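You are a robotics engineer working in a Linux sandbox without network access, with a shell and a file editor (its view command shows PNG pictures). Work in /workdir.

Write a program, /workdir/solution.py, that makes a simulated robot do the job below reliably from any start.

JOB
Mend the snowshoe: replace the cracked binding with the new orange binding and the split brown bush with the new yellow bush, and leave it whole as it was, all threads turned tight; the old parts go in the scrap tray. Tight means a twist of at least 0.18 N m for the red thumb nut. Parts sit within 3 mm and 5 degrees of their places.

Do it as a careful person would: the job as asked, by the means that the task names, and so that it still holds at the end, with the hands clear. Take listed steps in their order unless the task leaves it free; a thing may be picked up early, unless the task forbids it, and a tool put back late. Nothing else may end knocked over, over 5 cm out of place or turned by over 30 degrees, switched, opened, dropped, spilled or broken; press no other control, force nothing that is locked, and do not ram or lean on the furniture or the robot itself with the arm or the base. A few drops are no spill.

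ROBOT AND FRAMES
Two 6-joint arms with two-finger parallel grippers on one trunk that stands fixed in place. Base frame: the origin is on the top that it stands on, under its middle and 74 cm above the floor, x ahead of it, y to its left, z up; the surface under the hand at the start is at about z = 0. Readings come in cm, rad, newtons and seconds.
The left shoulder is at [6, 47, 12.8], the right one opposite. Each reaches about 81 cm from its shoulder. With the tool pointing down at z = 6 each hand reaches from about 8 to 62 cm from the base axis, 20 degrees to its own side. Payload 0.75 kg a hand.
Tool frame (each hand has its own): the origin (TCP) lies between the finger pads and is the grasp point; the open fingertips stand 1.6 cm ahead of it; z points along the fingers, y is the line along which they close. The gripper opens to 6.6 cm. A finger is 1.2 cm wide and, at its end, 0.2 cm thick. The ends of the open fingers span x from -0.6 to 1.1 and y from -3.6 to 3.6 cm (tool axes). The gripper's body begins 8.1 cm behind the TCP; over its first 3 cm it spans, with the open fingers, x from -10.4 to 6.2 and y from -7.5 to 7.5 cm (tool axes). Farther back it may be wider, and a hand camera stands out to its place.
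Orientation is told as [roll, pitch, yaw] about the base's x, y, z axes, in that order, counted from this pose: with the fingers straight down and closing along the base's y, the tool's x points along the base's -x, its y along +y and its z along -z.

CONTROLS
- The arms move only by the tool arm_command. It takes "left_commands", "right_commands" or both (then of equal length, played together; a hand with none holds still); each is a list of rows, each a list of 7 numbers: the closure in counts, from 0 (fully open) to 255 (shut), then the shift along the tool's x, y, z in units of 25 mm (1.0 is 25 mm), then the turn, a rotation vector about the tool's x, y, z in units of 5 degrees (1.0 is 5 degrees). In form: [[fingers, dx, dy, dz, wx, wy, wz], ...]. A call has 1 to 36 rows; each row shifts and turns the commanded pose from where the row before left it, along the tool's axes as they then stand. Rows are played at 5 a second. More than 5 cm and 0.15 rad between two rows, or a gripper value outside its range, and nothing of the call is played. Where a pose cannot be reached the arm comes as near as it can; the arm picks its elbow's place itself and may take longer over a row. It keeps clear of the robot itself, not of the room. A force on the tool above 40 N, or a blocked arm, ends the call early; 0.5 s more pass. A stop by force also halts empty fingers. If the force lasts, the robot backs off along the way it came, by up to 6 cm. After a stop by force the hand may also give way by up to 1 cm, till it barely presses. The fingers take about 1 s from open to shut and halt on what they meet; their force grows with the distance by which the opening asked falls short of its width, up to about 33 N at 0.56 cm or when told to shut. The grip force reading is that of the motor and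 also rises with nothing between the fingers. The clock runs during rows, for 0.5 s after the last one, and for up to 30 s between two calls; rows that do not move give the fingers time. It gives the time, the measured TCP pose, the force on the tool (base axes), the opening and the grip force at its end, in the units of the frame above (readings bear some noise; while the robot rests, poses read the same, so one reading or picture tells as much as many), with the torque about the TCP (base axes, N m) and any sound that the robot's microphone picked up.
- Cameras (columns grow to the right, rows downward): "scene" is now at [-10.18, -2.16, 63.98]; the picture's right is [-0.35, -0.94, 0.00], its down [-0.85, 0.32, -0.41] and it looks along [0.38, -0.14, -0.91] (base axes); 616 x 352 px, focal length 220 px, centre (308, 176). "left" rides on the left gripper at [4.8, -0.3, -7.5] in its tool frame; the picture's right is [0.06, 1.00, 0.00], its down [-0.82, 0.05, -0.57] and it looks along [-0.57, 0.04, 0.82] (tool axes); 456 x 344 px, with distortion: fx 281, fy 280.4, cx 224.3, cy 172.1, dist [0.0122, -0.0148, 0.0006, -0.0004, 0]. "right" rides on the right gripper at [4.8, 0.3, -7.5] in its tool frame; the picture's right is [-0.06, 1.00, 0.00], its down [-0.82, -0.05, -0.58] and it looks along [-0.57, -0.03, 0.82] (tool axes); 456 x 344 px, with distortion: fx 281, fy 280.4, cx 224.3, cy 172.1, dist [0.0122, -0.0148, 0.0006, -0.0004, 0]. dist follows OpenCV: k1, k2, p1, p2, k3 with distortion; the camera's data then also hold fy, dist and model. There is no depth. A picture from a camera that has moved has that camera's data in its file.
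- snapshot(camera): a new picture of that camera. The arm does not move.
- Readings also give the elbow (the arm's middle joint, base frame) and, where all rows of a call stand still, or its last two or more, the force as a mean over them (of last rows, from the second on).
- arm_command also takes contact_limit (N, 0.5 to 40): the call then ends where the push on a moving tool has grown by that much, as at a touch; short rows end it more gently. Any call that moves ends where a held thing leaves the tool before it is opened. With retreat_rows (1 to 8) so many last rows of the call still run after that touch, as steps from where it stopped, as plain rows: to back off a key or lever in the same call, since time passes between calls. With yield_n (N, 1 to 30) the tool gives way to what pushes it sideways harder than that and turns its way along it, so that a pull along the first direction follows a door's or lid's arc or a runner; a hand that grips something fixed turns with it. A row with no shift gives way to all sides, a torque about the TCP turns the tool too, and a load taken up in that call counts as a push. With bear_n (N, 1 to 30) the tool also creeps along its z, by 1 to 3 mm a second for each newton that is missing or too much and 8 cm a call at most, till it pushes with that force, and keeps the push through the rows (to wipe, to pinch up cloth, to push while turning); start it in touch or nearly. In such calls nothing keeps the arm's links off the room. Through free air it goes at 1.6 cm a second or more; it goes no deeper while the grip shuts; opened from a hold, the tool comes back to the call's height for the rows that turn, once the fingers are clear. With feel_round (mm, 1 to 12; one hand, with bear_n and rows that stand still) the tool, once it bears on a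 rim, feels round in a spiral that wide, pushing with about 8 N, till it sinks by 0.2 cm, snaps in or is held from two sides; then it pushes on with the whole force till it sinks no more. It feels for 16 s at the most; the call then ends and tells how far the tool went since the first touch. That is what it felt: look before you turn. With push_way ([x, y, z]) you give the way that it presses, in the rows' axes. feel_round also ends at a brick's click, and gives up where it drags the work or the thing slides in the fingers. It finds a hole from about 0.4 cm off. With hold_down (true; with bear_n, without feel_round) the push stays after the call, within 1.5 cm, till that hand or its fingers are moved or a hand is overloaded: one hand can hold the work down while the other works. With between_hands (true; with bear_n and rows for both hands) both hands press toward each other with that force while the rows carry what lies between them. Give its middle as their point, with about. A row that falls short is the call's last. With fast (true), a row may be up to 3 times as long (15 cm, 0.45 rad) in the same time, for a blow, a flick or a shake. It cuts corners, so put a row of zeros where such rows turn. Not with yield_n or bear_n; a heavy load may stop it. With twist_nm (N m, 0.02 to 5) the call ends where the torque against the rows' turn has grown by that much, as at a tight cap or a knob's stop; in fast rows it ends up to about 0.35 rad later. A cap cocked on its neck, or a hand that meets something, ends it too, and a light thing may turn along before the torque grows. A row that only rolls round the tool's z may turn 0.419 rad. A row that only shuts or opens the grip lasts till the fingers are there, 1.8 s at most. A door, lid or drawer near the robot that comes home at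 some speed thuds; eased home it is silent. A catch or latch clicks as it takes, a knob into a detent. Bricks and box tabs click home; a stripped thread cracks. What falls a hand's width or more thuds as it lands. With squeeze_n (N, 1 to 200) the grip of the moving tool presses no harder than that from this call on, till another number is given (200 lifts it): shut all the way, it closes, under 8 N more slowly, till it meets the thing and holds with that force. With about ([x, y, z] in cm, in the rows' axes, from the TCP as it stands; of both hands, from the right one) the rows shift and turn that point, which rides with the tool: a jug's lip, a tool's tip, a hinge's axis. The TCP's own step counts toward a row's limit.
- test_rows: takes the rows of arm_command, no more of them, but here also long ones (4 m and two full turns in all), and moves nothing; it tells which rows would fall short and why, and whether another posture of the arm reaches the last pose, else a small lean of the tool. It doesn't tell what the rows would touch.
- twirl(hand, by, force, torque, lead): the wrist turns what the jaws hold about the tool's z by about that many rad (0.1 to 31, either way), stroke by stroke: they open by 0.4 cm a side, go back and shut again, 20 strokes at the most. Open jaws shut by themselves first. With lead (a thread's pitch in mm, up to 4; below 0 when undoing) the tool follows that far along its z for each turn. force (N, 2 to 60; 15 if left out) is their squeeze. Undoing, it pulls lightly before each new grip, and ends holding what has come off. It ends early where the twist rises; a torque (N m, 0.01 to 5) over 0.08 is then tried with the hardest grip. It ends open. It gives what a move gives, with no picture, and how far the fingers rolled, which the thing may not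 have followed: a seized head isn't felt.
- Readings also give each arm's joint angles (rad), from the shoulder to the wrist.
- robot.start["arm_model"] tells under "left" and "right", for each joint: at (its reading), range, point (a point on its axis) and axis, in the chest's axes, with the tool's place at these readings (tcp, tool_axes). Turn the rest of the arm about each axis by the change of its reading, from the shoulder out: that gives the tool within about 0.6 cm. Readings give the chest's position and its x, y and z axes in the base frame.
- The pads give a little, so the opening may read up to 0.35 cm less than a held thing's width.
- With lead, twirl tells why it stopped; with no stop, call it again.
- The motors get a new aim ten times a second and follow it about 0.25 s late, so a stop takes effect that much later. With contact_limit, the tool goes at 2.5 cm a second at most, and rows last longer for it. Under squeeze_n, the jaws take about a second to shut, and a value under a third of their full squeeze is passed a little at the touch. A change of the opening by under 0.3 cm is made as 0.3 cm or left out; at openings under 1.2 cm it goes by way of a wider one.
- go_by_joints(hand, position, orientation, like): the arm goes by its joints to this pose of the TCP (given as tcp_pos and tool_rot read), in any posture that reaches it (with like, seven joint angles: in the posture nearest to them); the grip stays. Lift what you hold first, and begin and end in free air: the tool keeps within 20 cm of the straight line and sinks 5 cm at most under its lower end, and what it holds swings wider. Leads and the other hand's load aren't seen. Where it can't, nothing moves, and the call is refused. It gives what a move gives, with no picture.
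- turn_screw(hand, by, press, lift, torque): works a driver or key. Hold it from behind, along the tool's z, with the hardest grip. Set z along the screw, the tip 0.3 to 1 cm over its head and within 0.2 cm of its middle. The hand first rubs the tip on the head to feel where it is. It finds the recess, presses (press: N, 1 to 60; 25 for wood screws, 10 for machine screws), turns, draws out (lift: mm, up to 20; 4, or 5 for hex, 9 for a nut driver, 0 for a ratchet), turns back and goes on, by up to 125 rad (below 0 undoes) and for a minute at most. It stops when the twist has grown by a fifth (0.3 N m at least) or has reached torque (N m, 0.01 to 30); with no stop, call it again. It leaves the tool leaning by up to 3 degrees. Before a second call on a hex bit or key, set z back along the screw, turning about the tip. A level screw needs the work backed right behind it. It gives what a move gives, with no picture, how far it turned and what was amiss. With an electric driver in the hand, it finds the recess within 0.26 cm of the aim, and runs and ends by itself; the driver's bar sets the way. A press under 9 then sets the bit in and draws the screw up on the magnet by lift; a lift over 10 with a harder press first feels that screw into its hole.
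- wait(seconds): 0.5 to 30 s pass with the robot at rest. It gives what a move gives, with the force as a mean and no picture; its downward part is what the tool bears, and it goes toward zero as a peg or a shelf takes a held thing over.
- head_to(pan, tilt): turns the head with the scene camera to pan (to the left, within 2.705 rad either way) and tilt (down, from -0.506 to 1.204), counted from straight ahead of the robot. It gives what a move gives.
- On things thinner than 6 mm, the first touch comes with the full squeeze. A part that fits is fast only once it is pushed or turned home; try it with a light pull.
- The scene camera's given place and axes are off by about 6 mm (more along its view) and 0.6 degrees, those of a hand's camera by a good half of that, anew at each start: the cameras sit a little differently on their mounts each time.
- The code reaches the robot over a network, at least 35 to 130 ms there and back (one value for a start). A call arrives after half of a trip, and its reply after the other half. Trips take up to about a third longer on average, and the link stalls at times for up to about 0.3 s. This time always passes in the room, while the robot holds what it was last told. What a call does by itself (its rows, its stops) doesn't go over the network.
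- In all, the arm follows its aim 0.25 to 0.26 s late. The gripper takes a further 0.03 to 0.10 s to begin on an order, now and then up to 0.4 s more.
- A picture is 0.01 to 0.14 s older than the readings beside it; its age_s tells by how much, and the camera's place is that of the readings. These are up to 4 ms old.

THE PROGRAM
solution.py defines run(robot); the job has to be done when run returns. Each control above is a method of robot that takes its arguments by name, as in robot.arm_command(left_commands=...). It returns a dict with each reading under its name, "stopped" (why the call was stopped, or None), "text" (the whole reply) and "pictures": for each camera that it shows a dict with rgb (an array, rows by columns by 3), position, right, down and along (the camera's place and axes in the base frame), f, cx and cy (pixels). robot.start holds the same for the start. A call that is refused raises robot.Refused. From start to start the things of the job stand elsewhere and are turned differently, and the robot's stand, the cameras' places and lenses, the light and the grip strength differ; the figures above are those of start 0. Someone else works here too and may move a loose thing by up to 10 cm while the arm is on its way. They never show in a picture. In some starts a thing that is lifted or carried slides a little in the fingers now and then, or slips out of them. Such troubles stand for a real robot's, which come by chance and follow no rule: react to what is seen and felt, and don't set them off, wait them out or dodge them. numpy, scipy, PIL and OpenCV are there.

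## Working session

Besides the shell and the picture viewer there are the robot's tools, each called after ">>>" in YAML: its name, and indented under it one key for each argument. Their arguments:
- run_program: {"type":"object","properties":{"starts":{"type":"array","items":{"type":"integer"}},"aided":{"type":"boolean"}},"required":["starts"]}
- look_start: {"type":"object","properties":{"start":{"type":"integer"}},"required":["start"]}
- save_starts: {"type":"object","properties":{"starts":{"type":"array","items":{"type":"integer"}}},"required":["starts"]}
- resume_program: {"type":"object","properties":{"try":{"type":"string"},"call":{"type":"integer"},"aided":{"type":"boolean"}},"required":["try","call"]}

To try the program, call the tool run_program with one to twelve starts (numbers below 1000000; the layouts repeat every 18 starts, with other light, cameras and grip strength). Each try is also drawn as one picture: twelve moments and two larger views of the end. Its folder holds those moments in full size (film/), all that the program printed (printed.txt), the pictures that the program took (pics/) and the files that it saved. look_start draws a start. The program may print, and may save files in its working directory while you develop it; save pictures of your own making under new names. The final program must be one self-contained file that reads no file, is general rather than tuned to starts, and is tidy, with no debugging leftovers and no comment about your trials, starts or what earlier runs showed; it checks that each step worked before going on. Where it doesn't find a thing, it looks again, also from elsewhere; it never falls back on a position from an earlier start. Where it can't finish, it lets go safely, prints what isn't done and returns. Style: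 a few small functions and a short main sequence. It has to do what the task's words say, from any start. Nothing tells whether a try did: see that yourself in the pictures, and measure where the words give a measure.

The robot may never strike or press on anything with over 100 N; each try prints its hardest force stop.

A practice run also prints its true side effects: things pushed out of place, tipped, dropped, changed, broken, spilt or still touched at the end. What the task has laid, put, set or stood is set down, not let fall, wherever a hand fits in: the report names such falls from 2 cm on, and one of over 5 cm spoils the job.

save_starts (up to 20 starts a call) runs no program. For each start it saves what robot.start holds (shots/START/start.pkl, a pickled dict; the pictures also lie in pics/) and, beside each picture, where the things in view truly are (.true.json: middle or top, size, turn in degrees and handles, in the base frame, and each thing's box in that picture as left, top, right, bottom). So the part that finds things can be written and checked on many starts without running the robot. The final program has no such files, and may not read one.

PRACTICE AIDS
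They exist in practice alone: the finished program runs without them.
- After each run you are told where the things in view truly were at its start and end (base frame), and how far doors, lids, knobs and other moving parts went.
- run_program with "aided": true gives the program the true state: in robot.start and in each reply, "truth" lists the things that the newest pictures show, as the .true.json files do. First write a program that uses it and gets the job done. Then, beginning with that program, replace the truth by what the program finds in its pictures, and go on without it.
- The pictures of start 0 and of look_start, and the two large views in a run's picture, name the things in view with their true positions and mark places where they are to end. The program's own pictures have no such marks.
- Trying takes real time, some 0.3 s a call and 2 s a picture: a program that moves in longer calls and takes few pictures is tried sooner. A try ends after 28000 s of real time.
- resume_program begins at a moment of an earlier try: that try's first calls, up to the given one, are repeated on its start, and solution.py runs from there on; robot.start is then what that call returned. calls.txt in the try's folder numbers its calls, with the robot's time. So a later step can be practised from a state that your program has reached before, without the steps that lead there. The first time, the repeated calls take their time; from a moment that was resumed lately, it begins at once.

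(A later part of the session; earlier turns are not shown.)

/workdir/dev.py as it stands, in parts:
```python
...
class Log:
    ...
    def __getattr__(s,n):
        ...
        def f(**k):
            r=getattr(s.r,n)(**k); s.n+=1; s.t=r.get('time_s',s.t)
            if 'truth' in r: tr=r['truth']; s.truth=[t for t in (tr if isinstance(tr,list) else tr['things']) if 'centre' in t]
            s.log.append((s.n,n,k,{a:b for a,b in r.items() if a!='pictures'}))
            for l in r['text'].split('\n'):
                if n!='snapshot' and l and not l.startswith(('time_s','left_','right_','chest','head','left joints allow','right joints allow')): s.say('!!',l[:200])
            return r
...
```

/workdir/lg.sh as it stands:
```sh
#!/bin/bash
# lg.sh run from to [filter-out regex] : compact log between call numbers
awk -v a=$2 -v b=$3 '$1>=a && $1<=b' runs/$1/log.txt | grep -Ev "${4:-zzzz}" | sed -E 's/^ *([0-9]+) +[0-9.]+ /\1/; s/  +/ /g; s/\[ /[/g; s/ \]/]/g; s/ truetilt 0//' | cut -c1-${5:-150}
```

```bash
cd /workdir && ./lg.sh 028_start115 353 415 "" 170 | cut -c1-175
```

```text
353 !! stops so far: 1, the hardest at 40 N
353 mv l [33.83 47.06 24.71] tilt[0.3 -0.4] q5=-0.07 e=[-1 5 -15 0 7 -1] Fz=-8.5 Tz=0.02 gap=6.56 miss [-1.7 0.6 -0.9]
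353 ===== 3 scrap_cracked_binding
353 scrap cracked binding
353 grasp right cracked binding
353 sight_shoe right
354 !! stops so far: 1, the hardest at 40 N
354 mv r [31.26 -5.75 13.1] tilt[0.3 -0.4] q5=0.92 e=[1 0 -5 1 0 2] Fz=-4.6 Tz=0.04 gap=4.54 miss [1.2 0.7 1.]
355 !! stops so far: 1, the hardest at 40 N
356 fit snowshoe 0.32 [39.2 -5.43 0.02] [0. 0. 1.8] 
357 !! stops so far: 1, the hardest at 40 N
357 mv r [39.44 -0.41 10.99] tilt[0.8 1.] q5=0.85 e=[-1 9 -22 3 11 -3] Fz=-3.6 Tz=-0.02 gap=6.6 miss [1.1 -1.9 -0.1]
358 !! stops so far: 1, the hardest at 40 N
359 !! stops so far: 1, the hardest at 40 N
359 mv r [39.45 -0.22 9.6] tilt[0.1 0.5] q5=0.85 e=[3 6 -15 -4 1 2] Fz=3.7 Tz=-0.04 gap=4.5 miss [1.2 -0. 1.]
360 fit cracked binding 0.16 [39.38 -5.5 1.91] [0. 0. 2.] 
361 !! stops so far: 1, the hardest at 40 N
361 mv r [39.41 -0.28 7.41] tilt[-0.2 -0.5] q5=0.84 e=[1 -2 8 -2 -6 -2] Fz=6.1 Tz=-0.1 gap=4.5 miss [-0.9 0.2 -5.]
362 !! stops so far: 1, the hardest at 40 N
362 mv r [39.34 -0.27 7.52] tilt[-0.5 -0.5] q5=0.85 e=[-3 -51 10 2 -8 1] Fz=-8.2 Tz=0.06 gap=4.5 miss [-1.6 0.2 -3.9]
363 !! stops so far: 1, the hardest at 40 N
363 mv r [39.61 -0.46 8.2] tilt[0.2 -0.] q5=0.84 e=[-1 -43 4 -1 -4 -1] Fz=-2.0 Tz=-0.07 gap=4.5 miss [1.1 -1.6 2.9]
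364 !! stops so far: 1, the hardest at 40 N
365 !! stops so far: 1, the hardest at 40 N
365 shut r [39.61 -0.36 8.23] tilt[0.1 0.3] q5=0.84 e=[1 -23 2 -5 1 3] Fz=0.9 Tz=-0.01 gap=1.71
365 set_down right [16. -1.5 0. 0. 0. 0.04]
365 INJECT cracked binding 6 11
366 !! stops so far: 1, the hardest at 40 N
366 LANDED
366 mv r [39.65 -0.25 13.83] tilt[2.5 3.6] q5=0.84 e=[0 -39 -11 -6 10 2] Fz=-7.4 Tz=0.02 gap=0.0 miss [0.4 1.1 3.3]
366 raised Missed('the cracked binding slipped out')
366 put_aside right
367 !! stops so far: 1, the hardest at 40 N
367 grasp right cracked binding
367 find right cracked binding
368 !! stops so far: 1, the hardest at 40 N
368 mv r [35.31 -7.92 15.11] tilt[-0. 0.4] q5=-0.07 e=[-2 -37 4 1 -2 -4] Fz=0.8 Tz=-0.07 gap=4.51 miss [-0.7 0.6 1.1]
369 !! stops so far: 1, the hardest at 40 N
370 search cracked binding r14 0.68 [39.25 -5.34 0.05]
370 fit cracked binding 0.36 [39.48 -5.27 1.48] [0. 0. 1.9] 
371 !! stops so far: 1, the hardest at 40 N
371 mv r [39.68 0.03 11.32] tilt[1.5 1.9] q5=0.84 e=[2 2 -4 -2 1 5] Fz=1.4 Tz=0.03 gap=6.6 miss [0.7 1. 3.2]
372 !! stops so far: 1, the hardest at 40 N
373 !! stops so far: 1, the hardest at 40 N
373 mv r [39.54 0.03 9.12] tilt[0. 0.3] q5=0.85 e=[-2 2 -6 1 1 1] Fz=2.4 Tz=-0.05 gap=4.5 miss [-0.7 1. 1.4]
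374 fit cracked binding 0.14 [39.41 -5.67 1.82] [0. 0. 2.1] 
375 !! stops so far: 1, the hardest at 40 N
375 mv r [39.43 -0.54 7.76] tilt[0.1 -0.2] q5=0.85 e=[-3 -43 1 -1 -2 -4] Fz=2.2 Tz=-0.04 gap=4.5 miss [-0.8 -0.7 -0.6]
376 !! stops so far: 1, the hardest at 40 N
377 !! stops so far: 1, the hardest at 40 N
377 shut r [39.46 -0.49 7.96] tilt[0. 0.] q5=0.84 e=[1 -23 7 -3 -5 1] Fz=2.4 Tz=-0.02 gap=1.71
377 set_down right [16. -1.5 0. 0. 0. 0.04]
378 !! stops so far: 1, the hardest at 40 N
378 mv r [39.41 -0.5 13.25] tilt[1.7 2.4] q5=0.84 e=[1 -46 -12 -5 5 2] Fz=-7.4 Tz=0.02 gap=1.71 miss [-0.4 -0.1 -2.5]
379 !! stops so far: 1, the hardest at 40 N
379 mv r [16.22 3.53 13.16] tilt[0.3 0.1] q5=1.27 e=[3 -39 -3 -1 3 4] Fz=2.9 Tz=-0.03 gap=1.71 miss [1.6 -1.6 -3.4]
380 !! stops so far: 1, the hardest at 40 N
380 mv r [15.79 3.5 7.28] tilt[-0.1 -0.3] q5=1.27 e=[1 4 2 2 -4 3] Fz=5.1 Tz=0.0 gap=1.71 miss [-2.6 -1.9 -0.7]
381 !! stops so far: 1, the hardest at 40 N
381 mv r [16.16 3.78 5.98] tilt[-0. 0.2] q5=1.27 e=[0 2 15 -4 -11 5] Fz=15.1 Tz=-0.04 gap=1.71 miss [1.1 1. 2.3]
382 !! stops so far: 1, the hardest at 40 N
383 !! stops so far: 1, the hardest at 40 N
384 !! stops so far: 1, the hardest at 40 N
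384 mv r [16.25 4.01 11.26] tilt[0.1 0.2] q5=1.27 e=[0 -45 -1 1 -2 2] Fz=-8.1 Tz=0.07 gap=4.51 miss [0.4 2.1 2.6]
385 !! stops so far: 1, the hardest at 40 N
385 mv r [34.02 -46.98 24.43] tilt[-0.3 0.9] q5=-0.08 e=[2 -24 2 -14 7 3] Fz=3.0 Tz=0.04 gap=4.51 miss [0.2 0.2 -3.7]
385 find left scrap tray
386 !! stops so far: 1, the hardest at 40 N
386 mv l [27.62 41.33 15.08] tilt[-0.2 0.2] q5=-0.07 e=[-6 -22 10 2 -6 -5] Fz=4.3 Tz=-0.02 gap=6.56 miss [3. 2. 0.8]
387 search scrap tray r14 0.55 [34.81 38.82 0.01]
387 fit scrap tray 0.44 [34.04 39.24 -0.29] [0. 0. 0.6] 
387 grasp left cracked binding
387 find left cracked binding
388 !! stops so far: 1, the hardest at 40 N
388 mv l [14.67 8.14 15.06] tilt[-0. 0.2] q5=-0.08 e=[-4 1 -9 -3 1 -2] Fz=-5.3 Tz=-0.07 gap=6.56 miss [1.6 0.6 0.6]
389 search cracked binding r14 0.99 [16.43 -1.62 0.05]
389 fit cracked binding 0.57 [16.27 -1.98 -0.21] [0.1 0.1 2.2] 
390 !! stops so far: 1, the hardest at 40 N
390 mv l [16.42 2.96 10.9] tilt[0.1 0.1] q5=-1.46 e=[3 -1 -7 -4 -3 -2] Fz=-3.1 Tz=-0.03 gap=6.56 miss [0.4 -2.5 -1.]
391 !! stops so far: 1, the hardest at 40 N
392 !! stops so far: 1, the hardest at 40 N
392 mv l [16.39 3.35 7.21] tilt[-0.1 0.4] q5=-1.45 e=[0 2 4 -3 -4 -3] Fz=5.2 Tz=0.01 gap=4.56 miss [0.1 1.4 -0.9]
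393 fit cracked binding 0.25 [16.17 -1.68 -0.21] [0.1 0.1 2.1] 
394 !! stops so far: 1, the hardest at 40 N
394 mv l [16.24 3.54 5.85] tilt[-0. 0.2] q5=-1.45 e=[-2 3 6 -3 -5 2] Fz=5.0 Tz=-0.01 gap=4.56 miss [-0.4 0.3 0.5]
395 !! stops so far: 1, the hardest at 40 N
396 !! stops so far: 1, the hardest at 40 N
396 shut l [16.29 3.55 5.85] tilt[0.2 0.2] q5=-1.45 e=[1 -16 -3 -4 1 0] Fz=-0.3 Tz=0.0 gap=1.71
396 set_down left [30.54 39.21 0.4 0. 0. -1.56]
397 !! stops so far: 1, the hardest at 40 N
397 mv l [16.24 3.61 13.36] tilt[0.1 0.3] q5=-1.45 e=[1 -36 -12 -2 5 2] Fz=-9.4 Tz=-0.03 gap=1.71 miss [-0.4 0.6 -1.4]
398 !! stops so far: 1, the hardest at 40 N
398 mv l [35.59 38.52 13.31] tilt[-0.3 -0.8] q5=1.22 e=[5 -26 4 2 -3 7] Fz=0.9 Tz=0.04 gap=1.71 miss [-1.9 -4.3 -1.9]
399 !! stops so far: 1, the hardest at 40 N
399 mv l [35.91 39.1 7.53] tilt[0.2 -0.2] q5=1.23 e=[0 0 5 2 -2 1] Fz=6.0 Tz=-0.02 gap=1.71 miss [1.3 1.4 -1.2]
400 !! stops so far: 1, the hardest at 40 N
400 mv l [35.83 38.84 6.3] tilt[0.3 -0.5] q5=1.23 e=[-1 7 8 2 -8 -4] Fz=10.4 Tz=0.01 gap=1.71 miss [0.4 -1.1 2.5]
401 !! stops so far: 1, the hardest at 40 N
402 !! stops so far: 1, the hardest at 40 N
402 find left scrap tray
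403 !! stops so far: 1, the hardest at 40 N
403 mv l [35.6 38.77 11.04] tilt[-0.1 -0.7] q5=1.23 e=[2 -23 -11 3 2 -3] Fz=-9.9 Tz=0.01 gap=4.51 miss [-1.9 -0.5 0.4]
404 !! stops so far: 1, the hardest at 40 N
404 mv l [27.24 41.15 14.9] tilt[0. -0.1] q5=-0.07 e=[-3 -17 4 3 5 -6] Fz=0.7 Tz=-0.04 gap=4.51 miss [-0.5 0.4 -1.]
405 !! stops so far: 1, the hardest at 40 N
406 search scrap tray r14 0.57 [34.74 39.05 0.02]
406 fit scrap tray 0.44 [34.02 39.27 -0.3] [0. 0. 0.6] 
407 !! stops so far: 1, the hardest at 40 N
407 mv l [33.95 47.15 25.06] tilt[0.5 -0.1] q5=-0.08 e=[-1 4 -10 3 4 -4] Fz=-8.7 Tz=0.01 gap=6.6 miss [-0.5 1.5 2.6]
407 ===== 4 fit_new_binding
407 mount orange binding
407 pin_shoe
407 drag_shoe [36.7 -5.43 0. 0. 0. 0.03]
408 !! stops so far: 1, the hardest at 40 N
408 mv r [34.07 -46.97 24.7] tilt[-0. 0.7] q5=-0.07 e=[5 -23 -11 -8 5 4] Fz=-8.1 Tz=0.05 gap=4.51 miss [0.7 0.3 -1.]
408 grasp left orange binding
408 find left orange binding
409 !! stops so far: 1, the hardest at 40 N
409 mv l [35.97 -19.96 12.77] tilt[17.3 -38.2] q5=-0.08 e=[-2 -22 35 1 -32 -3] Fz=-1.1 Tz=-0.01 gap=6.6 miss [-26.5 58.7 -22.3]
410 search orange binding r14 0.63 [43.5 -29.82 2.27]
410 fit orange binding 0.54 [43.8 -30.57 -0.44] [0. 0. 131.3] 
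410 raised Refused('row 3 steps farther than a row can; nothing moved')
410 raised Refused('row 3 steps farther than a row can; nothing moved')
410 raised Refused('row 3 steps farther than a row can; nothing moved')
410 raised Refused('row 3 steps farther than a row can; nothing moved')
410 Traceback (most recent call last):
410 put_aside left
411 !! stops so far: 1, the hardest at 40 N
411 put_aside right
412 !! stops so far: 1, the hardest at 40 N
413 !! stops so far: 1, the hardest at 40 N
413 mv r [33.96 -47.01 24.76] tilt[-0.1 0.2] q5=-0.07 e=[3 -22 -11 -4 4 2] Fz=-7.3 Tz=0.06 gap=4.51 miss [-0.4 -0.1 -0.4]
```

```bash
cd /workdir && sed -i 's/| grep -Ev "${4:-zzzz}"/| grep -v "stops so far" | grep -Ev "${4:-zzzz}"/' lg.sh && sed -i "s/'left joints allow','right joints allow'/'left joints allow','right joints allow','stops so far'/" dev.py && grep -nE "INJECT|raised|!!" runs/028_start115/log.txt | grep -v "stops so far" | cut -c1-170 | sed 's/  */ /g' | head -30; grep -c . runs/028_start115/log.txt; ./lg.sh 028_start115 47 353 "mv|roll|shut|fit nut|sight_shoe|search" | grep -E "snowshoe" | cut -c1-70
```

```text
169: 135 274.7 INJECT nut 6 10
172: 136 278.8 raised Missed('the nut slipped out')
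253: 224 433.4 INJECT nut 6 10
256: 225 437.4 raised Missed('the nut slipped out')
272: 238 456.7 !! stopped in row 6 (right hand): the force on the tool passed its limit at 40 N (the readings are from after the stop); the commanded pose is now th
278: 241 460.0 raised Missed('the jaws did not shut on the nut')
349: 277 521.2 INJECT sound bush 4 12
353: 278 525.2 raised Missed('the sound bush slipped out')
410: 308 581.7 INJECT split bush 5 13
414: 309 585.9 raised Missed('the split bush slipped out')
522: 365 690.4 INJECT cracked binding 6 11
526: 366 694.6 raised Missed('the cracked binding slipped out')
617: 410 780.8 raised Refused('row 3 steps farther than a row can; nothing moved')
618: 410 780.8 raised Refused('row 3 steps farther than a row can; nothing moved')
619: 410 780.8 raised Refused('row 3 steps farther than a row can; nothing moved')
620: 410 780.8 raised Refused('row 3 steps farther than a row can; nothing moved')
693
50 fit snowshoe 0.24 [37.97 0.67 0.04] [0. 0. 0.1] err [9.7 1.7 0.4]
64 fit snowshoe 0.24 [38.29 -6.01 0.03] [0. 0. 0.2] err [9.9 0.9 0.3]
71 fit snowshoe 0.33 [38.17 -5.87 0.03] [0. 0. 0.] err [8.7 2.3 0.3]
128 fit snowshoe 0.31 [38.16 -6.02 0.] [0. 0. -0.] err [8.6 2.8 0.]
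157 fit snowshoe 0.32 [38.17 -6.06 0.01] [0. 0. -0.] err [8.7 2.4 0.1]
216 fit snowshoe 0.34 [37.97 -6.09 0.01] [0. 0. -0.4] err [8.7 2.1 0.1
266 fit snowshoe 0.31 [38.96 -5.59 0.03] [0. 0. 1.6] 
268 fit snowshoe 0.33 [38.94 -5.56 0.03] [0. 0. 1.6] 
301 fit snowshoe 0.33 [39.13 -5.53 0.03] [0. 0. 2.1] 
```

```bash
cd /workdir && ./lg.sh 028_start115 50 71 "" 140;echo; ./lg.sh 028_start115 224 250 "" 150; cat track.py
```

```text
50 fit snowshoe 0.24 [37.97 0.67 0.04] [0. 0. 0.1] err [9.7 1.7 0.4]
51 mv l [38.2 5.99 10.98] tilt[-0.3 0.2] q5=-0.99 e=[1 -42 5 -2 -6 4] Fz=3.0 Tz=0.07 gap=6.6 miss [-0.6 1.2 -0.2]
53 mv l [38.15 6.03 9.38] tilt[0.1 -0.2] q5=-0.98 e=[-2 7 -3 3 2 3] Fz=5.1 Tz=0.07 gap=4.5 miss [-1.1 1.7 -1.2]
54 fit cracked binding 0.14 [37.97 0.68 1.89] [0. 0. 0.1] err [9.7 1.8 -1.1]
55 mv l [38.24 5.89 7.88] tilt[0.1 -0.2] q5=-0.99 e=[-2 4 4 3 -2 -3] Fz=5.4 Tz=0.01 gap=4.5 miss [-0.2 0. -0.1]
57 shut l [38.24 5.91 7.95] tilt[0.1 -0.2] q5=-0.99 e=[0 -18 -2 0 -1 0] Fz=-0.1 Tz=0.01 gap=1.71
58 mv l [38.57 -0.86 7.97] tilt[-0.1 0.2] q5=-1.05 e=[-8 -20 31 -1 -21 -10] Fz=0.0 Tz=-0.08 gap=1.71 miss [3.7 1.4 -0.9]
60 sight_shoe left
61 mv l [38.83 -1.26 11.22] tilt[1.8 -2.5] q5=-1.05 e=[0 -60 21 0 -13 -2] Fz=-5.8 Tz=-0.04 gap=4.51 miss [1.4 -2.1 2.2]
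62 mv l [30.14 -6.07 12.75] tilt[2.3 -5.3] q5=-1.22 e=[-1 -42 -3 -2 2 -2] Fz=0.3 Tz=-0.03 gap=4.51 miss [-1.2 -0.3 -2.5]
64 fit snowshoe 0.24 [38.29 -6.01 0.03] [0. 0. 0.2] err [9.9 0.9 0.3]
65 mv l [34.14 47.13 24.66] tilt[-0.1 -0.6] q5=-0.06 e=[-3 -25 6 2 5 -4] Fz=4.1 Tz=0.01 gap=6.6 miss [1.4 1.3 -1.4]
66 mv l [38.46 16.02 10.82] tilt[0.4 0.4] q5=-2.43 e=[-2 0 -9 -2 -3 0] Fz=-0.8 Tz=0.0 gap=6.6 miss [2.4 0.3 -1.8]
68 mv l [38.25 16.1 4.02] tilt[-0.1 0.1] q5=-2.41 e=[1 3 6 -3 -7 1] Fz=6.1 Tz=0.01 gap=4.5 miss [0.4 1. 1.7]
69 mv l [38.27 16.03 2.59] tilt[-0. -0.] q5=-2.41 e=[-4 8 9 -2 -13 -7] Fz=14.5 Tz=0.0 gap=4.5 miss [0.5 0.4 3.4]
69 sight_shoe right
70 mv r [30.1 -6.16 12.84] tilt[0.3 -0.8] q5=0.97 e=[-1 2 -13 2 3 1] Fz=-4.6 Tz=0.07 gap=6.6 miss [-2. -1.2 -1.6]
71 fit snowshoe 0.33 [38.17 -5.87 0.03] [0. 0. 0.] err [8.7 2.3 0.3]

224 shut r [44.43 -6.07 6.59] tilt[0.4 0.3] q5=0.76 e=[3 -22 6 -4 2 1] Fz=0.5 Tz=-0.04 gap=2.31
224 set_down right [23.17 -22.06 0. 0. 0. -0.]
224 INJECT nut 6 10
225 LANDED ([39.4, -5.1, 3.3], 180) ([22.4, -16.1, 0.8], 0)
225 mv r [44.37 -6.09 11.07] tilt[0.4 0.3] q5=0.76 e=[3 6 -14 -4 4 3] Fz=-6.5 Tz=0.03 gap=0.0 miss [-0.5 -0.2 0.7]
225 raised Missed('the nut slipped out')
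225 put_aside right
226 grasp right nut
226 find right nut
227 mv r [38.85 -11.39 14.88] tilt[-0.2 0.3] q5=-0.07 e=[2 -36 0 0 0 -4] Fz=3.5 Tz=-0.04 gap=4.52 miss [-1.5 -0.5 -1.2]
229 search nut r2.5 1.00 [39.64 -5.82 -0.01]
229 fit nut 0.56 [39.85 -5.73 4.13] [0. 0. -0.3] err [4.5 -6.3 15.8] truetilt 180
230 mv r [35.51 -11.31 14.95] tilt[0.2 0.1] q5=-0.07 e=[3 -35 2 -2 -1 4] Fz=2.1 Tz=-0.03 gap=6.6 miss [1. -1.7 -0.5]
231 search nut r2.5 1.00 [39.29 -6.11 -0.01]
231 fit nut 0.60 [39.64 -5.68 4.04] [0. 0. -0.3] err [2.4 -5.8 14.9] truetilt 180
232 mv r [39.79 -5.56 11.14] tilt[-0. -0.] q5=0.82 e=[1 3 -8 2 2 2] Fz=-5.7 Tz=0.04 gap=6.6 miss [-1.5 1.2 1.4]
234 mv r [40.1 -5.63 7.43] tilt[0.1 -0.3] q5=0.82 e=[-2 -1 11 0 -7 -2] Fz=5.9 Tz=-0.04 gap=4.5 miss [1.6 0.5 -1.1]
235 fit nut 0.76 [40.24 -4.87 2.22] [0. 0. -0.3] err [8.4 2.3 -3.3] truetilt 180
236 mv r [40.8 -5.01 5.92] tilt[0.6 0.8] q5=0.81 e=[4 13 -7 2 -11 9] Fz=14.4 Tz=0.28 gap=4.32 miss [2.6 -1.3 16.9]
237 mv r [41.03 -5.19 5.41] tilt[0.7 0.8] q5=0.81 e=[6 12 4 3 -4 9] Fz=20.8 Tz=0.4 gap=4.28 miss [4.9 -3.1 11.8]
238 !! stopped in row 6 (right hand): the force on the tool passed its limit at 40 N (the readings are from after the stop); the commanded pose is now
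238 mv r [41.27 -5.13 5.37] tilt[0.9 0.7] q5=0.80 e=[0 0 0 0 0 0] Fz=0.1 Tz=0.09 gap=4.44 miss [7.3 -2.5 11.5]
240 shut r [41.38 -5.05 5.36] tilt[1. 1.1] q5=0.80 e=[2 -20 -3 -3 7 2] Fz=0.3 Tz=-0.05 gap=1.38
241 raised Missed('the jaws did not shut on the nut')
241 put_aside right
242 grasp right nut
242 find right nut
243 mv r [41.19 -5.03 11.87] tilt[1.5 1.8] q5=0.80 e=[0 -35 -14 -6 7 2] Fz=-7.3 Tz=-0.03 gap=4.48 miss [-1.6 1.1 8.7]
244 mv r [35.84 -10.44 15.03] tilt[0.1 0.4] q5=-0.07 e=[3 -34 1 -3 0 -3] Fz=2.8 Tz=0.0 gap=4.48 miss [0.2 -1.4 0.3]
246 search nut r2.5 1.00 [40.92 -5.3 -0.01]
246 fit nut 0.76 [41.09 -5. 2.14] [0. 0. -0.3] err [8.9 3. -4.1] truetilt 180
247 mv r [40.82 -4.91 11.24] tilt[0.1 0.3] q5=-2.32 e=[-2 3 -8 1 3 -3] Fz=-5.3 Tz=-0.04 gap=6.58 miss [0.3 1. 2.4]
249 mv r [41. -5.01 5.75] tilt[0. -0.] q5=-2.33 e=[0 1 11 -2 -7 3] Fz=7.7 Tz=0.02 gap=4.46 miss [2. -0.1 1.1]
250 fit nut 0.76 [41.09 -5. 2.16] [0. 0. 179.7] err [8.9 3. -3.9] truetilt 180
import pickle,sys,numpy as np
run,name,a,b=sys.argv[1],sys.argv[2],int(sys.argv[3]),int(sys.argv[4])
log,_=pickle.load(open(f'runs/{run}/log.pkl','rb'));last=None
for n,c,k,r in log:
    tr=r.get('truth');tr=tr if isinstance(tr,list) or tr is None else tr['things']
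    if a<=n<=b and tr:
        s=[(t['centre'],t['yaw'],t.get('tilt',0)) for t in tr if name in t['name'] and 'centre' in t]
        if s and s!=last: print(n,c,*s);last=s
```

```bash
cd /workdir && for r in runs/028_*; do echo $r; grep -E -A1 "INJECT" $r/log.txt | grep -vE "^--|stops so" | sed -E 's/^ *([0-9]+) +[0-9.]+ +/\1 /' | paste - - | sed -E 's/INJECT //; s/\t[0-9]+ LANDED//' | cut -c1-120; done 2>/dev/null | head -70
```

```text
runs/028_start112
106 nut 6 10 ([37.8, -4.7, 4.4], 0) ([26.2, -4.6, 5.0], 0)
194 nut 5 10 ([37.8, -4.8, 5.0], 0) ([16.9, -14.3, 0.8], 0)
225 sound bush 6 13 ([37.6, -4.8, 3.1], 0) ([15.1, -24.5, 0.6], 0)
261 split bush 6 13 ([25.9, -4.7, 3.1], 0)
296 cracked binding 4 12 ([31.7, -1.3, 4.7], 0)
runs/028_start115
135 nut 6 10 ([43.1, -6.3, 4.4], 0) ([31.5, -6.3, 5.0], 0)
224 nut 6 10 ([39.4, -5.1, 3.3], 180) ([22.4, -16.1, 0.8], 0)
277 sound bush 4 12	308 INJECT split bush 5 13
365 cracked binding 6 11	
runs/028_start121
133 nut 6 10 ([43.1, -14.7, 4.4], 0) ([31.5, -14.7, 5.0], 0)
220 nut 5 10	252 INJECT sound bush 4 13
283 split bush 4 13	336 INJECT cracked binding 4 11
395 orange binding 4 14	438 INJECT new bush 5 16
runs/028_start131
142 nut 4 10 ([43.0, -9.5, 4.4], 0) ([31.4, -9.5, 5.0], 0)
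239 nut 5 10 ([43.4, -9.4, 5.0], 0) ([22.2, -19.4, 0.8], 0)
271 sound bush 4 13 ([43.2, -9.4, 3.1], 0) ([20.1, -9.9, 0.6], 0)
302 split bush 6 13 ([31.6, -9.6, 3.1], 0)
355 cracked binding 6 12 ([37.3, -6.0, 4.7], 0)
415 orange binding 5 14 ([29.8, -40.9, 2.7], 0)
473 new bush 6 16 ([20.0, -10.0, 0.6], 0)
516 sound bush 4 16 ([22.7, -25.5, 0.6], 0) ([31.6, -9.8, 3.1], 0)
558 nut 4 16 ([15.8, -19.2, 0.8], 0) ([22.6, -19.8, 0.8], 0)
683 nut 6 16 ([23.6, -25.1, 0.8], 0) ([32.0, -10.6, 4.4], 0)
runs/028_start136
125 nut 6 10 ([43.9, -5.2, 4.4], 0) ([32.3, -5.6, 5.0], 0)
224 nut 4 10 ([44.1, -5.3, 5.0], 0) ([22.7, -15.5, 0.8], 0)
255 sound bush 4 13 ([43.9, -5.3, 3.1], 0) ([16.4, -11.8, 0.6], 0)
288 split bush 6 13 ([32.2, -5.5, 3.1], 0)
341 cracked binding 6 12 ([38.0, -1.8, 4.7], 0)
401 orange binding 4 14 ([23.3, -32.1, 2.7], 0)
446 new bush 4 16 ([23.3, -9.6, 0.6], 0) ([16.5, -11.7, 0.6], 0)
488 sound bush 4 16 ([23.3, -9.2, 0.6], 0) ([32.2, -5.6, 3.1], 0)
532 nut 6 16 ([26.5, -21.2, 0.8], 0) ([22.5, -15.3, 0.8], 0)
652 nut 6 16 ([26.6, -21.1, 0.8], 0) ([32.4, -5.8, 4.4], 0)
runs/028_start137
116 nut 4 10 ([43.0, -14.6, 4.4], 0) ([31.4, -14.6, 5.0], 0)
202 nut 6 10 ([42.9, -14.7, 5.0], 0) ([22.2, -26.5, 0.8], 0)
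235 sound bush 5 13 ([42.8, -14.8, 3.1], 0) ([21.3, -20.2, 0.6], 0)
268 split bush 4 13 ([31.3, -14.7, 3.1], 0)
324 cracked binding 5 12 ([37.1, -11.3, 4.7], 0)
385 orange binding 6 14 ([52.2, -43.7, 2.7], 0)
428 new bush 6 17 ([21.2, -20.2, 0.6], 0)
471 sound bush 4 16 ([23.2, -32.7, 0.6], 0) ([31.2, -14.9, 3.1], 0)
515 nut 5 16
651 nut 4 16 ([15.5, -24.6, 0.8], 0) ([31.3, -15.0, 4.4], 180)
```

```bash
cd /workdir && ./lg.sh 028_start112 296 353 "sight_shoe|put_aside" 135 | head -80
```

```text
296 shut l [32.02 0.25 7.79] tilt[0.2 -0.1] q5=-1.04 e=[0 -21 -1 -1 2 0] Fz=2.4 Tz=-0.03 gap=1.71
296 set_down left [29.04 41.11 0.4 0. 0. -1.8]
296 INJECT cracked binding 4 12
297 LANDED ([31.7, -1.3, 4.7], 0)
297 mv l [32.01 0.21 13.51] tilt[0.1 0.] q5=-1.04 e=[0 -4 2 0 -6 -1] Fz=-7.9 Tz=-0.06 gap=0.0 miss [-0. -0.5 0.1]
297 raised Missed('the cracked binding slipped out')
298 grasp left cracked binding
298 find left cracked binding
299 mv l [28.41 3.83 15.04] tilt[-0.3 -0.] q5=0.02 e=[-3 -40 9 -1 -6 2] Fz=3.8 Tz=0.04 gap=4.5 miss [0. -0.6 0.4]
301 search cracked binding r14 0.56 [32. -4.8 -3.14]
301 fit cracked binding 0.28 [31.63 -5.32 1.48] [0. 0. -179.6] err [-0.1 -5.2 -5.2]
302 mv l [31.5 -10.46 10.92] tilt[6.6 -14.2] q5=2.00 e=[-2 -3 1 1 -4 2] Fz=-6.6 Tz=0.08 gap=6.6 miss [1.4 0.7 -0.8]
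304 mv l [31.35 -10.52 9.24] tilt[6. -13.6] q5=1.99 e=[2 7 -15 -3 7 -2] Fz=2.2 Tz=-0.02 gap=4.5 miss [-0.1 0.1 2.7]
305 fit cracked binding 0.11 [31.35 -4.77 1.84] [0. 0. -181.2] err [-2.9 0.3 -1.6]
306 mv l [30.87 -9.97 7.62] tilt[4.4 -10.7] q5=2.02 e=[-2 1 -10 3 3 2] Fz=-4.9 Tz=0.05 gap=4.5 miss [-0.7 -0.1 -2.2]
307 mv l [30.81 -9.95 7.95] tilt[4.6 -10.6] q5=2.02 e=[0 -48 11 3 -9 -3] Fz=-8.4 Tz=-0.04 gap=4.5 miss [-1.3 0.1 1.1]
308 !! stopped in row 4 (left hand): the force on the tool passed its limit at 40 N (the readings are from after the stop); the command
308 mv l [30.8 -9.95 7.73] tilt[4.6 -10.9] q5=2.02 e=[0 0 0 0 0 0] Fz=-4.7 Tz=0.05 gap=4.5 miss [-1.4 0.1 -1.1]
310 shut l [30.9 -10.09 8.28] tilt[4.9 -11.5] q5=2.02 e=[0 -20 11 -1 -4 -1] Fz=4.2 Tz=0.01 gap=0.0
311 raised Missed('the jaws did not shut on the cracked binding')
312 grasp left cracked binding
312 find left cracked binding
313 mv l [30.89 -10.15 12.12] tilt[6.1 -14.2] q5=2.02 e=[0 -40 -8 0 2 -2] Fz=-8.6 Tz=0.02 gap=4.5 miss [-0.1 -0.5 11.2]
314 mv l [28.38 -0.99 15.23] tilt[0.4 -0.3] q5=0.01 e=[2 -39 3 1 7 -2] Fz=4.9 Tz=0.0 gap=4.5 miss [0.4 0.7 2.3]
316 search cracked binding r14 0.60 [31.77 -5.24 -3.16]
316 fit cracked binding 0.36 [31.63 -5.12 1.53] [0. 0. -180.] err [-0.1 -3.2 -4.7]
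317 mv l [31.33 -10.5 11.18] tilt[6.3 -15.] q5=2.01 e=[-2 5 -13 0 1 2] Fz=-6.9 Tz=0.0 gap=6.6 miss [0. -1.8 1.8]
319 mv l [31.35 -10.21 8.97] tilt[5.7 -12.5] q5=2.00 e=[-2 2 -10 1 2 -2] Fz=-5.8 Tz=-0.06 gap=4.5 miss [0.2 1.1 -0.7]
320 fit cracked binding 0.14 [31.31 -4.72 1.71] [0. 0. -181.1] err [-3.3 0.8 -2.9]
321 mv l [30.93 -9.93 7.76] tilt[4.7 -10.7] q5=2.02 e=[-2 3 -11 -2 4 2] Fz=-1.6 Tz=0.0 gap=4.5 miss [0.2 -0.2 0.5]
323 shut l [30.93 -9.85 7.68] tilt[4.7 -10.5] q5=2.02 e=[0 -23 -2 -2 -3 2] Fz=-4.3 Tz=0.01 gap=0.0
324 raised Missed('the jaws did not shut on the cracked binding')
325 grasp left cracked binding
325 find left cracked binding
326 !! stopped in row 3 (left hand): the force on the tool passed its limit at 40 N (the readings are from after the stop); the command
326 mv l [30.85 -10.03 9.47] tilt[5.1 -11.9] q5=2.02 e=[0 0 0 0 0 0] Fz=5.8 Tz=0.03 gap=4.5 miss [0.3 -0.2 -15.3]
327 !! stopped in row 3 (left hand): the force on the tool passed its limit at 40 N (the readings are from after the stop); the command
327 mv l [30.74 -9.65 9.69] tilt[5. -11.5] q5=1.99 e=[0 0 0 0 0 0] Fz=-3.7 Tz=0.04 gap=4.5 miss [24.3 -86.4 -53.1]
328 mv l [28.31 -1.08 15.08] tilt[0.3 -0.5] q5=0.02 e=[2 -40 2 -1 9 -4] Fz=3.2 Tz=-0.06 gap=4.5 miss [-0. -0.8 0.8]
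330 search cracked binding r14 0.58 [31.81 -4.81 -3.17]
330 fit cracked binding 0.36 [31.54 -4.58 1.62] [0. 0. -180.2] err [-1. -2.8 -3.8]
331 mv l [31.38 -10.08 11.18] tilt[5.9 -13.6] q5=2.01 e=[-2 -1 -1 1 -4 3] Fz=-8.0 Tz=0.03 gap=6.6 miss [1.6 -3. 1.8]
333 mv l [31.24 -9.76 9.16] tilt[5.4 -11.7] q5=2.01 e=[-2 5 2 1 -1 -4] Fz=4.5 Tz=-0.06 gap=4.5 miss [0.2 0.2 0.4]
334 fit cracked binding 0.12 [31.19 -4.03 1.1] [0. 0. -181.] err [-4.5 2.7 -9.]
335 mv l [30.81 -9.34 7.3] tilt[3.7 -8.8] q5=2.02 e=[-2 1 -4 -1 1 4] Fz=5.4 Tz=0.05 gap=4.5 miss [0.1 -1.2 2.]
336 !! stopped in row 4 (left hand): the force on the tool passed its limit at 40 N (the readings are from after the stop); the command
336 mv l [30.81 -9.19 7.51] tilt[3.9 -9.] q5=2.02 e=[0 0 0 0 0 0] Fz=-5.7 Tz=-0.02 gap=4.5 miss [0.1 0.3 4.1]
337 mv l [30.81 -9.24 7.76] tilt[4. -9.1] q5=2.02 e=[-2 9 -13 3 5 -3] Fz=1.0 Tz=-0.03 gap=4.5 miss [0.1 -0.2 6.6]
339 shut l [30.82 -9.15 7.1] tilt[4. -8.6] q5=2.02 e=[1 -25 -17 -4 10 1] Fz=0.2 Tz=-0.01 gap=1.74
339 set_down left [29.04 41.11 0.4 0. 0. -1.8]
340 !! stopped in row 3 (left hand): the force on the tool passed its limit at 40 N (the readings are from after the stop); the command
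340 mv l [30.81 -9.11 7.32] tilt[4.1 -8.6] q5=2.02 e=[0 0 0 0 0 0] Fz=-5.8 Tz=0.01 gap=1.74 miss [-0.1 0.4 -61.8]
341 !! stopped in row 3 (left hand): the force on the tool passed its limit at 40 N (the readings are from after the stop); the command
341 mv l [31.66 -8.17 8.03] tilt[4.6 -9.4] q5=2.02 e=[0 0 0 0 0 0] Fz=-5.8 Tz=0.07 gap=1.71 miss [-23.1 -478.4 -54.7]
342 mv l [33.75 39.04 13.2] tilt[8.9 1.1] q5=1.47 e=[6 -22 3 10 7 -5] Fz=-0.5 Tz=-0.06 gap=1.71 miss [-2.2 -6.3 -3.]
343 mv l [34.18 39.3 8.26] tilt[10.3 1.1] q5=1.44 e=[3 8 8 8 -4 -5] Fz=19.7 Tz=0.06 gap=1.74 miss [2.1 -3.7 6.5]
344 mv l [34.81 39.87 7.08] tilt[11.9 1.8] q5=1.42 e=[-8 27 15 -11 7 3] Fz=28.3 Tz=0.12 gap=1.74 miss [8.4 2. 10.8]
346 find left scrap tray
347 mv l [34.63 39.83 10.42] tilt[11.5 2.1] q5=1.45 e=[5 -25 -14 -4 7 4] Fz=-12.0 Tz=-0.06 gap=4.56 miss [-2.3 -0.6 -5.8]
348 mv l [25.57 41.91 14.89] tilt[0.2 -0.1] q5=0.02 e=[4 -15 3 -2 6 -3] Fz=1.9 Tz=-0.05 gap=4.56 miss [-0.9 -1.1 -1.1]
350 search scrap tray r14 0.45 [33.03 48.15 -0.35]
350 fit scrap tray 0.24 [32.87 47.78 -0.29] [0. 0. -20.9] err [-5.3 -8.2 -2.9]
351 mv l [25.86 47.5 15.01] tilt[-0.1 0.1] q5=0.02 e=[4 -16 6 2 3 2] Fz=3.7 Tz=-0.01 gap=6.6 miss [-0.2 -0.7 0.1]
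352 search scrap tray r14 0.55 [32.9 48.33 -0.34]
352 fit scrap tray 0.43 [32.98 48.75 -0.1] [0. 0. -20.6] err [-4.2 1.5 -1.]
353 mv l [33.99 46.98 24.82] tilt[0.3 -0.3] q5=0.01 e=[-3 3 -12 0 6 0] Fz=-10.7 Tz=-0.07 gap=6.6 miss [-0.1 -0.2 0.2]
353 ===== 4 fit_new_binding
353 mount orange binding
353 pin_shoe
```

```bash
cd /workdir && ./lg.sh 028_start121 426 489 "sight_shoe|put_aside" 135 | head -75; python3 events.py 02 2>&1 | tail -30
```

```text
426 fit snowshoe 0.31 [37.06 -15.53 -0.01] [0. 0. -0.7] err [0.6 -3.3 -0.1]
426 ===== 5 fit_bushes
426 mount new bush
426 pin_shoe
427 mv r [29.07 -15.47 12.96] tilt[0.1 -0.1] q5=0.93 e=[-2 -31 5 4 4 -4] Fz=-0.9 Tz=-0.03 gap=6.6 miss [0.2 -0.3 -0.4]
428 fit snowshoe 0.29 [37.03 -15.54 -0.01] [0. 0. -0.6] err [0.3 -3.4 -0.1]
428 grasp right new bush
428 find right new bush
429 mv r [18.25 -35.28 14.97] tilt[0.2 0.4] q5=-0.02 e=[-1 -11 4 1 6 -3] Fz=2.6 Tz=-0.02 gap=6.6 miss [-0.4 -0.2 -0.3]
430 search new bush r2.5 0.83 [18.68 -35.16 0.]
430 fit new bush 0.80 [18.3 -35.22 -0.02] [0. 0. 0.] err [0. -2.2 -0.2]
431 mv r [18.76 -35.21 11.16] tilt[0.4 0.1] q5=0.73 e=[-1 2 7 -1 -4 3] Fz=8.2 Tz=0.05 gap=6.6 miss [1.6 0.1 1.6]
433 mv r [18.51 -35.13 3.5] tilt[-0.3 0.1] q5=0.73 e=[1 0 5 0 -5 4] Fz=7.2 Tz=0.02 gap=4.51 miss [-0.9 1. 0.2]
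434 fit new bush 1.00 [18.3 -35.17 0.05] [0. 0. 0.] err [0. -1.7 0.5]
435 mv r [18.74 -35.13 2.11] tilt[-0.1 -0.1] q5=0.73 e=[5 -1 7 -3 -5 4] Fz=7.4 Tz=-0.07 gap=4.51 miss [1.4 0.4 0.5]
436 mv r [18.61 -35.14 2.] tilt[0.2 -0.2] q5=0.74 e=[0 -15 4 3 -3 -2] Fz=-1.5 Tz=-0.05 gap=4.51 miss [0.1 0.3 -0.5]
438 shut r [18.61 -35.14 2.] tilt[0.1 -0.2] q5=0.74 e=[1 -7 -1 -1 -1 7] Fz=0.0 Tz=0.03 gap=1.98
438 slip_on right
438 INJECT new bush 5 16
439 LANDED ([24.6, -30.2, 0.6], 0) ([18.0, -35.3, 0.6], 0)
439 mv r [18.55 -35.29 10.89] tilt[-0. -0.4] q5=0.73 e=[4 -12 -15 4 4 5] Fz=-10.3 Tz=0.02 gap=0.0 miss [-0.6 -1.5 -1.1]
439 raised Missed('the new bush slipped out')
440 pin_shoe
441 mv r [28.9 -15.73 12.8] tilt[-0.3 -0.4] q5=0.93 e=[3 3 -14 -3 4 4] Fz=-3.8 Tz=-0.02 gap=4.53 miss [-1.4 -2.8 -2.]
443 fit snowshoe 0.29 [37.06 -15.55 -0.03] [0. 0. -0.7] err [1.4 -2.5 -0.3]
443 grasp right new bush
443 find right new bush
444 mv r [18.32 -35.41 14.96] tilt[0.1 -0.1] q5=-0.03 e=[-1 -13 5 1 5 1] Fz=3.0 Tz=-0.04 gap=6.6 miss [0.8 -0.8 -0.4]
445 search new bush r2.5 0.80 [18.32 -35.49 0.01]
445 fit new bush 0.76 [17.99 -35.61 0.03] [0. 0. 0.3] err [-0.1 -3.1 0.3]
446 mv r [18.32 -35.55 11.09] tilt[0.3 0.5] q5=0.71 e=[-2 4 5 2 -2 6] Fz=8.2 Tz=0.06 gap=6.6 miss [0.3 0.6 0.9]
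448 !! right hand out of reach, approached as far as the arm can: row 8 (row 8: the arm would meet the robot's body; short by 0.7 cm an
448 mv r [18.37 -35.5 4.39] tilt[0.2 0.1] q5=0.72 e=[1 11 12 -2 -20 1] Fz=7.2 Tz=-0.05 gap=4.51 miss [0.8 1.2 8.6]
449 fit new bush 1.00 [17.96 -35.57 0.05] [0. 0. 0.3] err [-0.4 -2.7 0.5]
450 !! right hand out of reach, approached as far as the arm can: row 3 (row 3: the arm would meet the robot's body; short by 0.5 cm an
450 mv r [18.32 -35.52 4.27] tilt[0.2 0.1] q5=0.72 e=[0 31 21 3 -50 -4] Fz=8.4 Tz=-0.02 gap=4.51 miss [0.6 0.5 22.1]
451 !! right hand out of reach, approached as far as the arm can: row 4 (row 4: the arm would meet the robot's body; short by 0.4 cm an
451 mv r [18.27 -35.54 4.28] tilt[0. 0.1] q5=0.72 e=[-2 32 20 2 -51 -2] Fz=7.8 Tz=-0.05 gap=4.51 miss [0.1 0.3 22.2]
452 !! right hand out of reach, approached as far as the arm can: row 4 (row 4: the arm would meet the robot's body; short by 0.4 cm an
452 mv r [18.21 -35.62 4.31] tilt[-0. 0.] q5=0.72 e=[2 33 20 -3 -52 4] Fz=7.3 Tz=-0.03 gap=4.51 miss [-0.5 -0.5 22.5]
454 shut r [17.92 -35.94 4.89] tilt[-0.8 -0.7] q5=0.72 e=[2 15 8 0 -48 -1] Fz=-7.5 Tz=0.02 gap=0.0
455 raised Missed('the jaws did not shut on the new bush')
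456 pin_shoe
457 mv r [17.77 -36.06 11.78] tilt[-1.1 -1.] q5=0.73 e=[0 -8 -2 1 -12 -7] Fz=-10.7 Tz=-0.04 gap=4.58 miss [-1.5 -1.2 7.8]
458 mv r [29.17 -15.6 13.34] tilt[-0. -0.1] q5=0.93 e=[4 3 -7 3 -1 3] Fz=-4.7 Tz=0.06 gap=4.58 miss [1.1 -1.5 3.4]
460 fit snowshoe 0.30 [37.05 -15.59 -0.01] [0. 0. -0.7] err [1.3 -2.9 -0.1]
460 grasp right new bush
460 find right new bush
461 mv r [17.98 -35.49 15.08] tilt[0.1 0.2] q5=-0.02 e=[-3 -13 7 2 4 -4] Fz=3.2 Tz=0.0 gap=6.58 miss [0.2 0.8 0.8]
462 search new bush r2.5 0.89 [18.41 -35.63 0.01]
462 fit new bush 0.87 [18. -35.63 0.1] [0. 0. 0.3] err [-0. -3.3 1.]
463 mv r [18.33 -35.6 11.16] tilt[0.3 0.3] q5=0.71 e=[-2 3 6 -3 -5 4] Fz=8.2 Tz=0.0 gap=6.58 miss [0.3 0.2 1.6]
465 !! right hand out of reach, approached as far as the arm can: row 8 (row 8: the arm would meet the robot's body; short by 0.7 cm an
465 mv r [18.41 -35.61 4.39] tilt[0.4 0.2] q5=0.72 e=[-1 12 10 0 -18 -5] Fz=9.2 Tz=-0.05 gap=4.58 miss [1.1 0.2 7.9]
466 fit new bush 0.96 [17.98 -35.55 0.06] [0. 0. 0.3] err [-0.2 -2.5 0.6]
467 !! right hand out of reach, approached as far as the arm can: row 3 (row 3: the arm would meet the robot's body; short by 0.5 cm an
467 mv r [18.34 -35.56 4.33] tilt[0.4 0.2] q5=0.73 e=[2 34 20 3 -50 -10] Fz=8.0 Tz=-0.02 gap=4.58 miss [0.6 -0.1 22.7]
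468 !! right hand out of reach, approached as far as the arm can: row 4 (row 4: the arm would meet the robot's body; short by 0.4 cm an
468 mv r [18.29 -35.57 4.32] tilt[0.3 0.1] q5=0.73 e=[2 34 20 4 -51 -6] Fz=8.0 Tz=-0.03 gap=4.58 miss [0.1 -0.2 22.6]
469 !! right hand out of reach, approached as far as the arm can: row 4 (row 4: the arm would meet the robot's body; short by 0.5 cm an
469 mv r [18.25 -35.62 4.41] tilt[0.3 0.1] q5=0.73 e=[-2 36 20 4 -53 -6] Fz=8.0 Tz=-0.06 gap=4.58 miss [-0.2 -0.7 23.5]
471 shut r [17.99 -35.95 5.02] tilt[-0.5 -0.7] q5=0.73 e=[3 15 9 0 -50 1] Fz=-6.6 Tz=0.01 gap=0.0
472 raised Missed('the jaws did not shut on the new bush')
473 pin_shoe
474 mv r [17.88 -36.06 11.77] tilt[-0.8 -1.] q5=0.73 e=[3 -9 -2 0 -12 -3] Fz=-11.1 Tz=-0.02 gap=4.55 miss [-1.1 -1. 7.7]
475 mv r [29.16 -15.81 13.25] tilt[-0.2 -0.1] q5=0.93 e=[5 4 -10 2 0 4] Fz=-4.2 Tz=-0.02 gap=4.55 miss [1. -3.2 2.5]
477 fit snowshoe 0.29 [37.04 -15.59 -0.02] [0. 0. -0.7] err [1.2 -2.9 -0.2]
477 grasp right new bush
477 find right new bush
478 mv r [17.88 -35.48 15.13] tilt[0.2 0.] q5=-0.01 e=[-6 -11 7 -2 3 -7] Fz=2.8 Tz=-0.04 gap=6.6 miss [-1. 0.7 1.3]
479 search new bush r2.5 0.89 [18.35 -35.53 0.01]
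479 fit new bush 0.87 [17.99 -35.62 0.04] [0. 0. 0.3] err [-0.1 -3.2 0.4]
480 mv r [18.34 -35.57 11.17] tilt[0.2 0.7] q5=0.71 e=[1 4 6 0 -4 6] Fz=8.6 Tz=0.08 gap=6.6 miss [0.5 0.5 1.7]
482 !! right hand out of reach, approached as far as the arm can: row 8 (row 8: the arm would meet the robot's body; short by 0.5 cm an
482 mv r [18.37 -35.55 4.29] tilt[0.3 0.1] q5=0.72 e=[1 10 11 -2 -18 -2] Fz=7.8 Tz=-0.01 gap=4.51 miss [0.8 0.7 7.5]
022_start5 471 860.5 arm_command moved red thumb nut [ 22.4 -25.6   0.8] [5.4 1.5 0. ] yaw 41.0 40.0 tilt 0 r[-0.1  0.1 10.5]->[ 0.  -0.1  3.1]
022_start7 48 116.9 arm_command moved blue snowshoe [37.   5.2  2.5] [ 0.1 -6.7  0. ] yaw -90.0 -90.0 tilt 0 l[0.7 1.1 4.8]->[ 0.9 -5.6  4.8]
022_start7 379 725.2 arm_command moved blue snowshoe [36.7 -1.6  2.5] [-0.1 -0.8  0. ] yaw -92.0 -92.0 tilt 0 l[ 0.8 18.   0.4]->[ 0.8 17.9  0.4] r[ 6.3 -5.1  8.3]->[ 6.3 -5.2  4.7]
022_start7 722 1285.2 arm_command moved blue snowshoe [37.7 -2.1  2.5] [-1.   7.3  0. ] yaw -89.0 -90.0 tilt 0 l[0.8 1.  4.7]->[-0.2  8.3  4.6]
022_start8 177 354.4 slide red thumb nut [-2.3  0.5 -0.5] [-1.9  0.6 -0.6] 0 1
022_start8 323 631.2 slide new yellow bush [-2.   0.5 -0.8] [-1.6  0.6 -1. ] 0 0
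022_start8 347 666.5 slide yellow bush [-1.2  0.8 -1. ] [-1.6  1.  -0.9] 0 0
022_start8 656 1100.8 slide red thumb nut [-1.3  0.6 -0.8] [-1.7  0.7 -0.7] 0 0
022_start8 755 1238.8 slide red thumb nut [-1.3  0.7 -0.8] [-1.8  0.7 -0.7] 0 0
022_start8 848 1407.1 slide red thumb nut [-1.7  0.6 -0.8] [-2.2  0.6 -0.7] 0 0
022_start8 954 1555.9 slide red thumb nut [-1.4  0.6 -0.7] [-1.9  0.7 -0.6] 0 0
022_start9 261 539.0 slide cracked binding [-0.3 -1.4 -2.9] [-0.4 -1.4 -3.6] 0 1
022_start9 326 671.8 arm_command moved new yellow bush [ 17.4 -23.7   0.6] [-7.7  6.1  0. ] yaw -115.0 -125.0 tilt 0 r[ 0.7 -0.4 10.5]->[ 0.3 -0.4  3.1]
023_start12 599 1078.5 arm_command moved blue snowshoe [ 37.9 -10.2   2.5] [ 0.7 -0.3  0. ] yaw -88.0 -87.0 tilt 0 l[-0.4 17.4  0.4]->[-0.4 17.3  0.4] r[ 4.9 -4.6  3.2]->[ 4.9 -4.4  3.2]
023_start14 51 120.5 arm_command moved blue snowshoe [37.   5.2  2.5] [-0.1 -6.   0. ] yaw -90.0 -90.0 tilt 0 l[0.4 0.7 5.4]->[ 0.4 -5.3  5.4]
023_start14 655 1189.8 arm_command moved blue snowshoe [37.1 -1.4  2.5] [0.  5.6 0. ] yaw -91.0 -92.0 tilt 0 l[0.3 0.7 4.8]->[0.3 6.4 4.8]
023_start28 50 119.1 arm_command moved blue snowshoe [37.   5.1  2.5] [ 0.3 -5.8  0. ] yaw -90.0 -90.0 tilt 0 l[0.2 0.7 5.7]->[ 0.6 -5.1  5.7]
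023_start28 618 1131.3 arm_command moved blue snowshoe [38.2 -1.3  2.5] [-0.5  5.7  0. ] yaw -89.0 -89.0 tilt 0 l[0.5 0.6 5.6]->[-0.   6.3  5.6]
023_start7 51 119.0 arm_command moved blue snowshoe [37.   5.1  2.5] [ 0.1 -6.8  0. ] yaw -90.0 -90.0 tilt 0 l[0.8 1.1 5.1]->[ 0.9 -5.8  5.1]
023_start7 624 1100.9 arm_command moved blue snowshoe [37.4 -2.2  2.6] [-0.6  6.6 -0.1] yaw -91.0 -91.0 tilt 0 l[0.8 1.1 5.1]->[0.2 7.8 5. ]
023_start8 364 679.8 slide yellow bush [-1.   0.8 -1.1] [-1.4  1.  -1. ] 0 0
023_start8 392 721.4 slide red thumb nut [-1.3  0.6 -0.7] [-1.7  0.8 -0.6] 0 0
028_start112 324 627.2 arm_command moved cracked binding [31.7 -1.5  4.7] [0.  0.7 0. ] yaw -91.0 -91.0 tilt 0 l[-0.9 -8.8  2.8]->[-1.  -9.   3.6]
028_start112 341 654.5 arm_command moved blue snowshoe [31.8  0.2  2.5] [0.7 0.8 0. ] yaw -91.0 -90.0 tilt 0 l[-1.1 -9.8  4.7]->[-0.2 -8.9  5.4]
028_start112 342 660.0 arm_command moved blue snowshoe [32.5  1.   2.5] [ 2.5 21.1  0. ] yaw -90.0 -55.0 tilt 0
028_start112 346 667.3 arm_command moved cracked binding [27.6 42.7  6.2] [ 0.5  0.7 -0.7] yaw -19.0 -21.0 tilt 21 l[ 7.7 -3.1  1. ]->[ 7.7 -3.1  1. ]
028_start115 58 130.7 arm_command moved blue snowshoe [37.   5.2  2.5] [ 0.2 -6.7  0. ] yaw -90.0 -90.0 tilt 0 l[0.6 1.1 5.8]->[ 0.9 -5.6  5.8]
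028_start131 666 1201.0 arm_command moved red thumb nut [ 15.8 -19.2   0.8] [ 8.  -5.5  0. ] yaw -157.0 -151.0 tilt 0 r[-0.3 -0.2 10.5]->[ 0.2 -0.1  3. ]
028_start136 50 121.8 arm_command moved blue snowshoe [37.   5.1  2.5] [ 0.3 -5.9  0. ] yaw -90.0 -90.0 tilt 0 l[0.3 0.7 5.7]->[ 0.7 -5.2  5.7]
028_start136 767 1427.0 arm_command moved blue snowshoe [38.3 -1.   2.5] [-0.3  5.9  0. ] yaw -88.0 -89.0 tilt 0 l[0.3 0.8 5.2]->[-0.   6.6  5.2]
```

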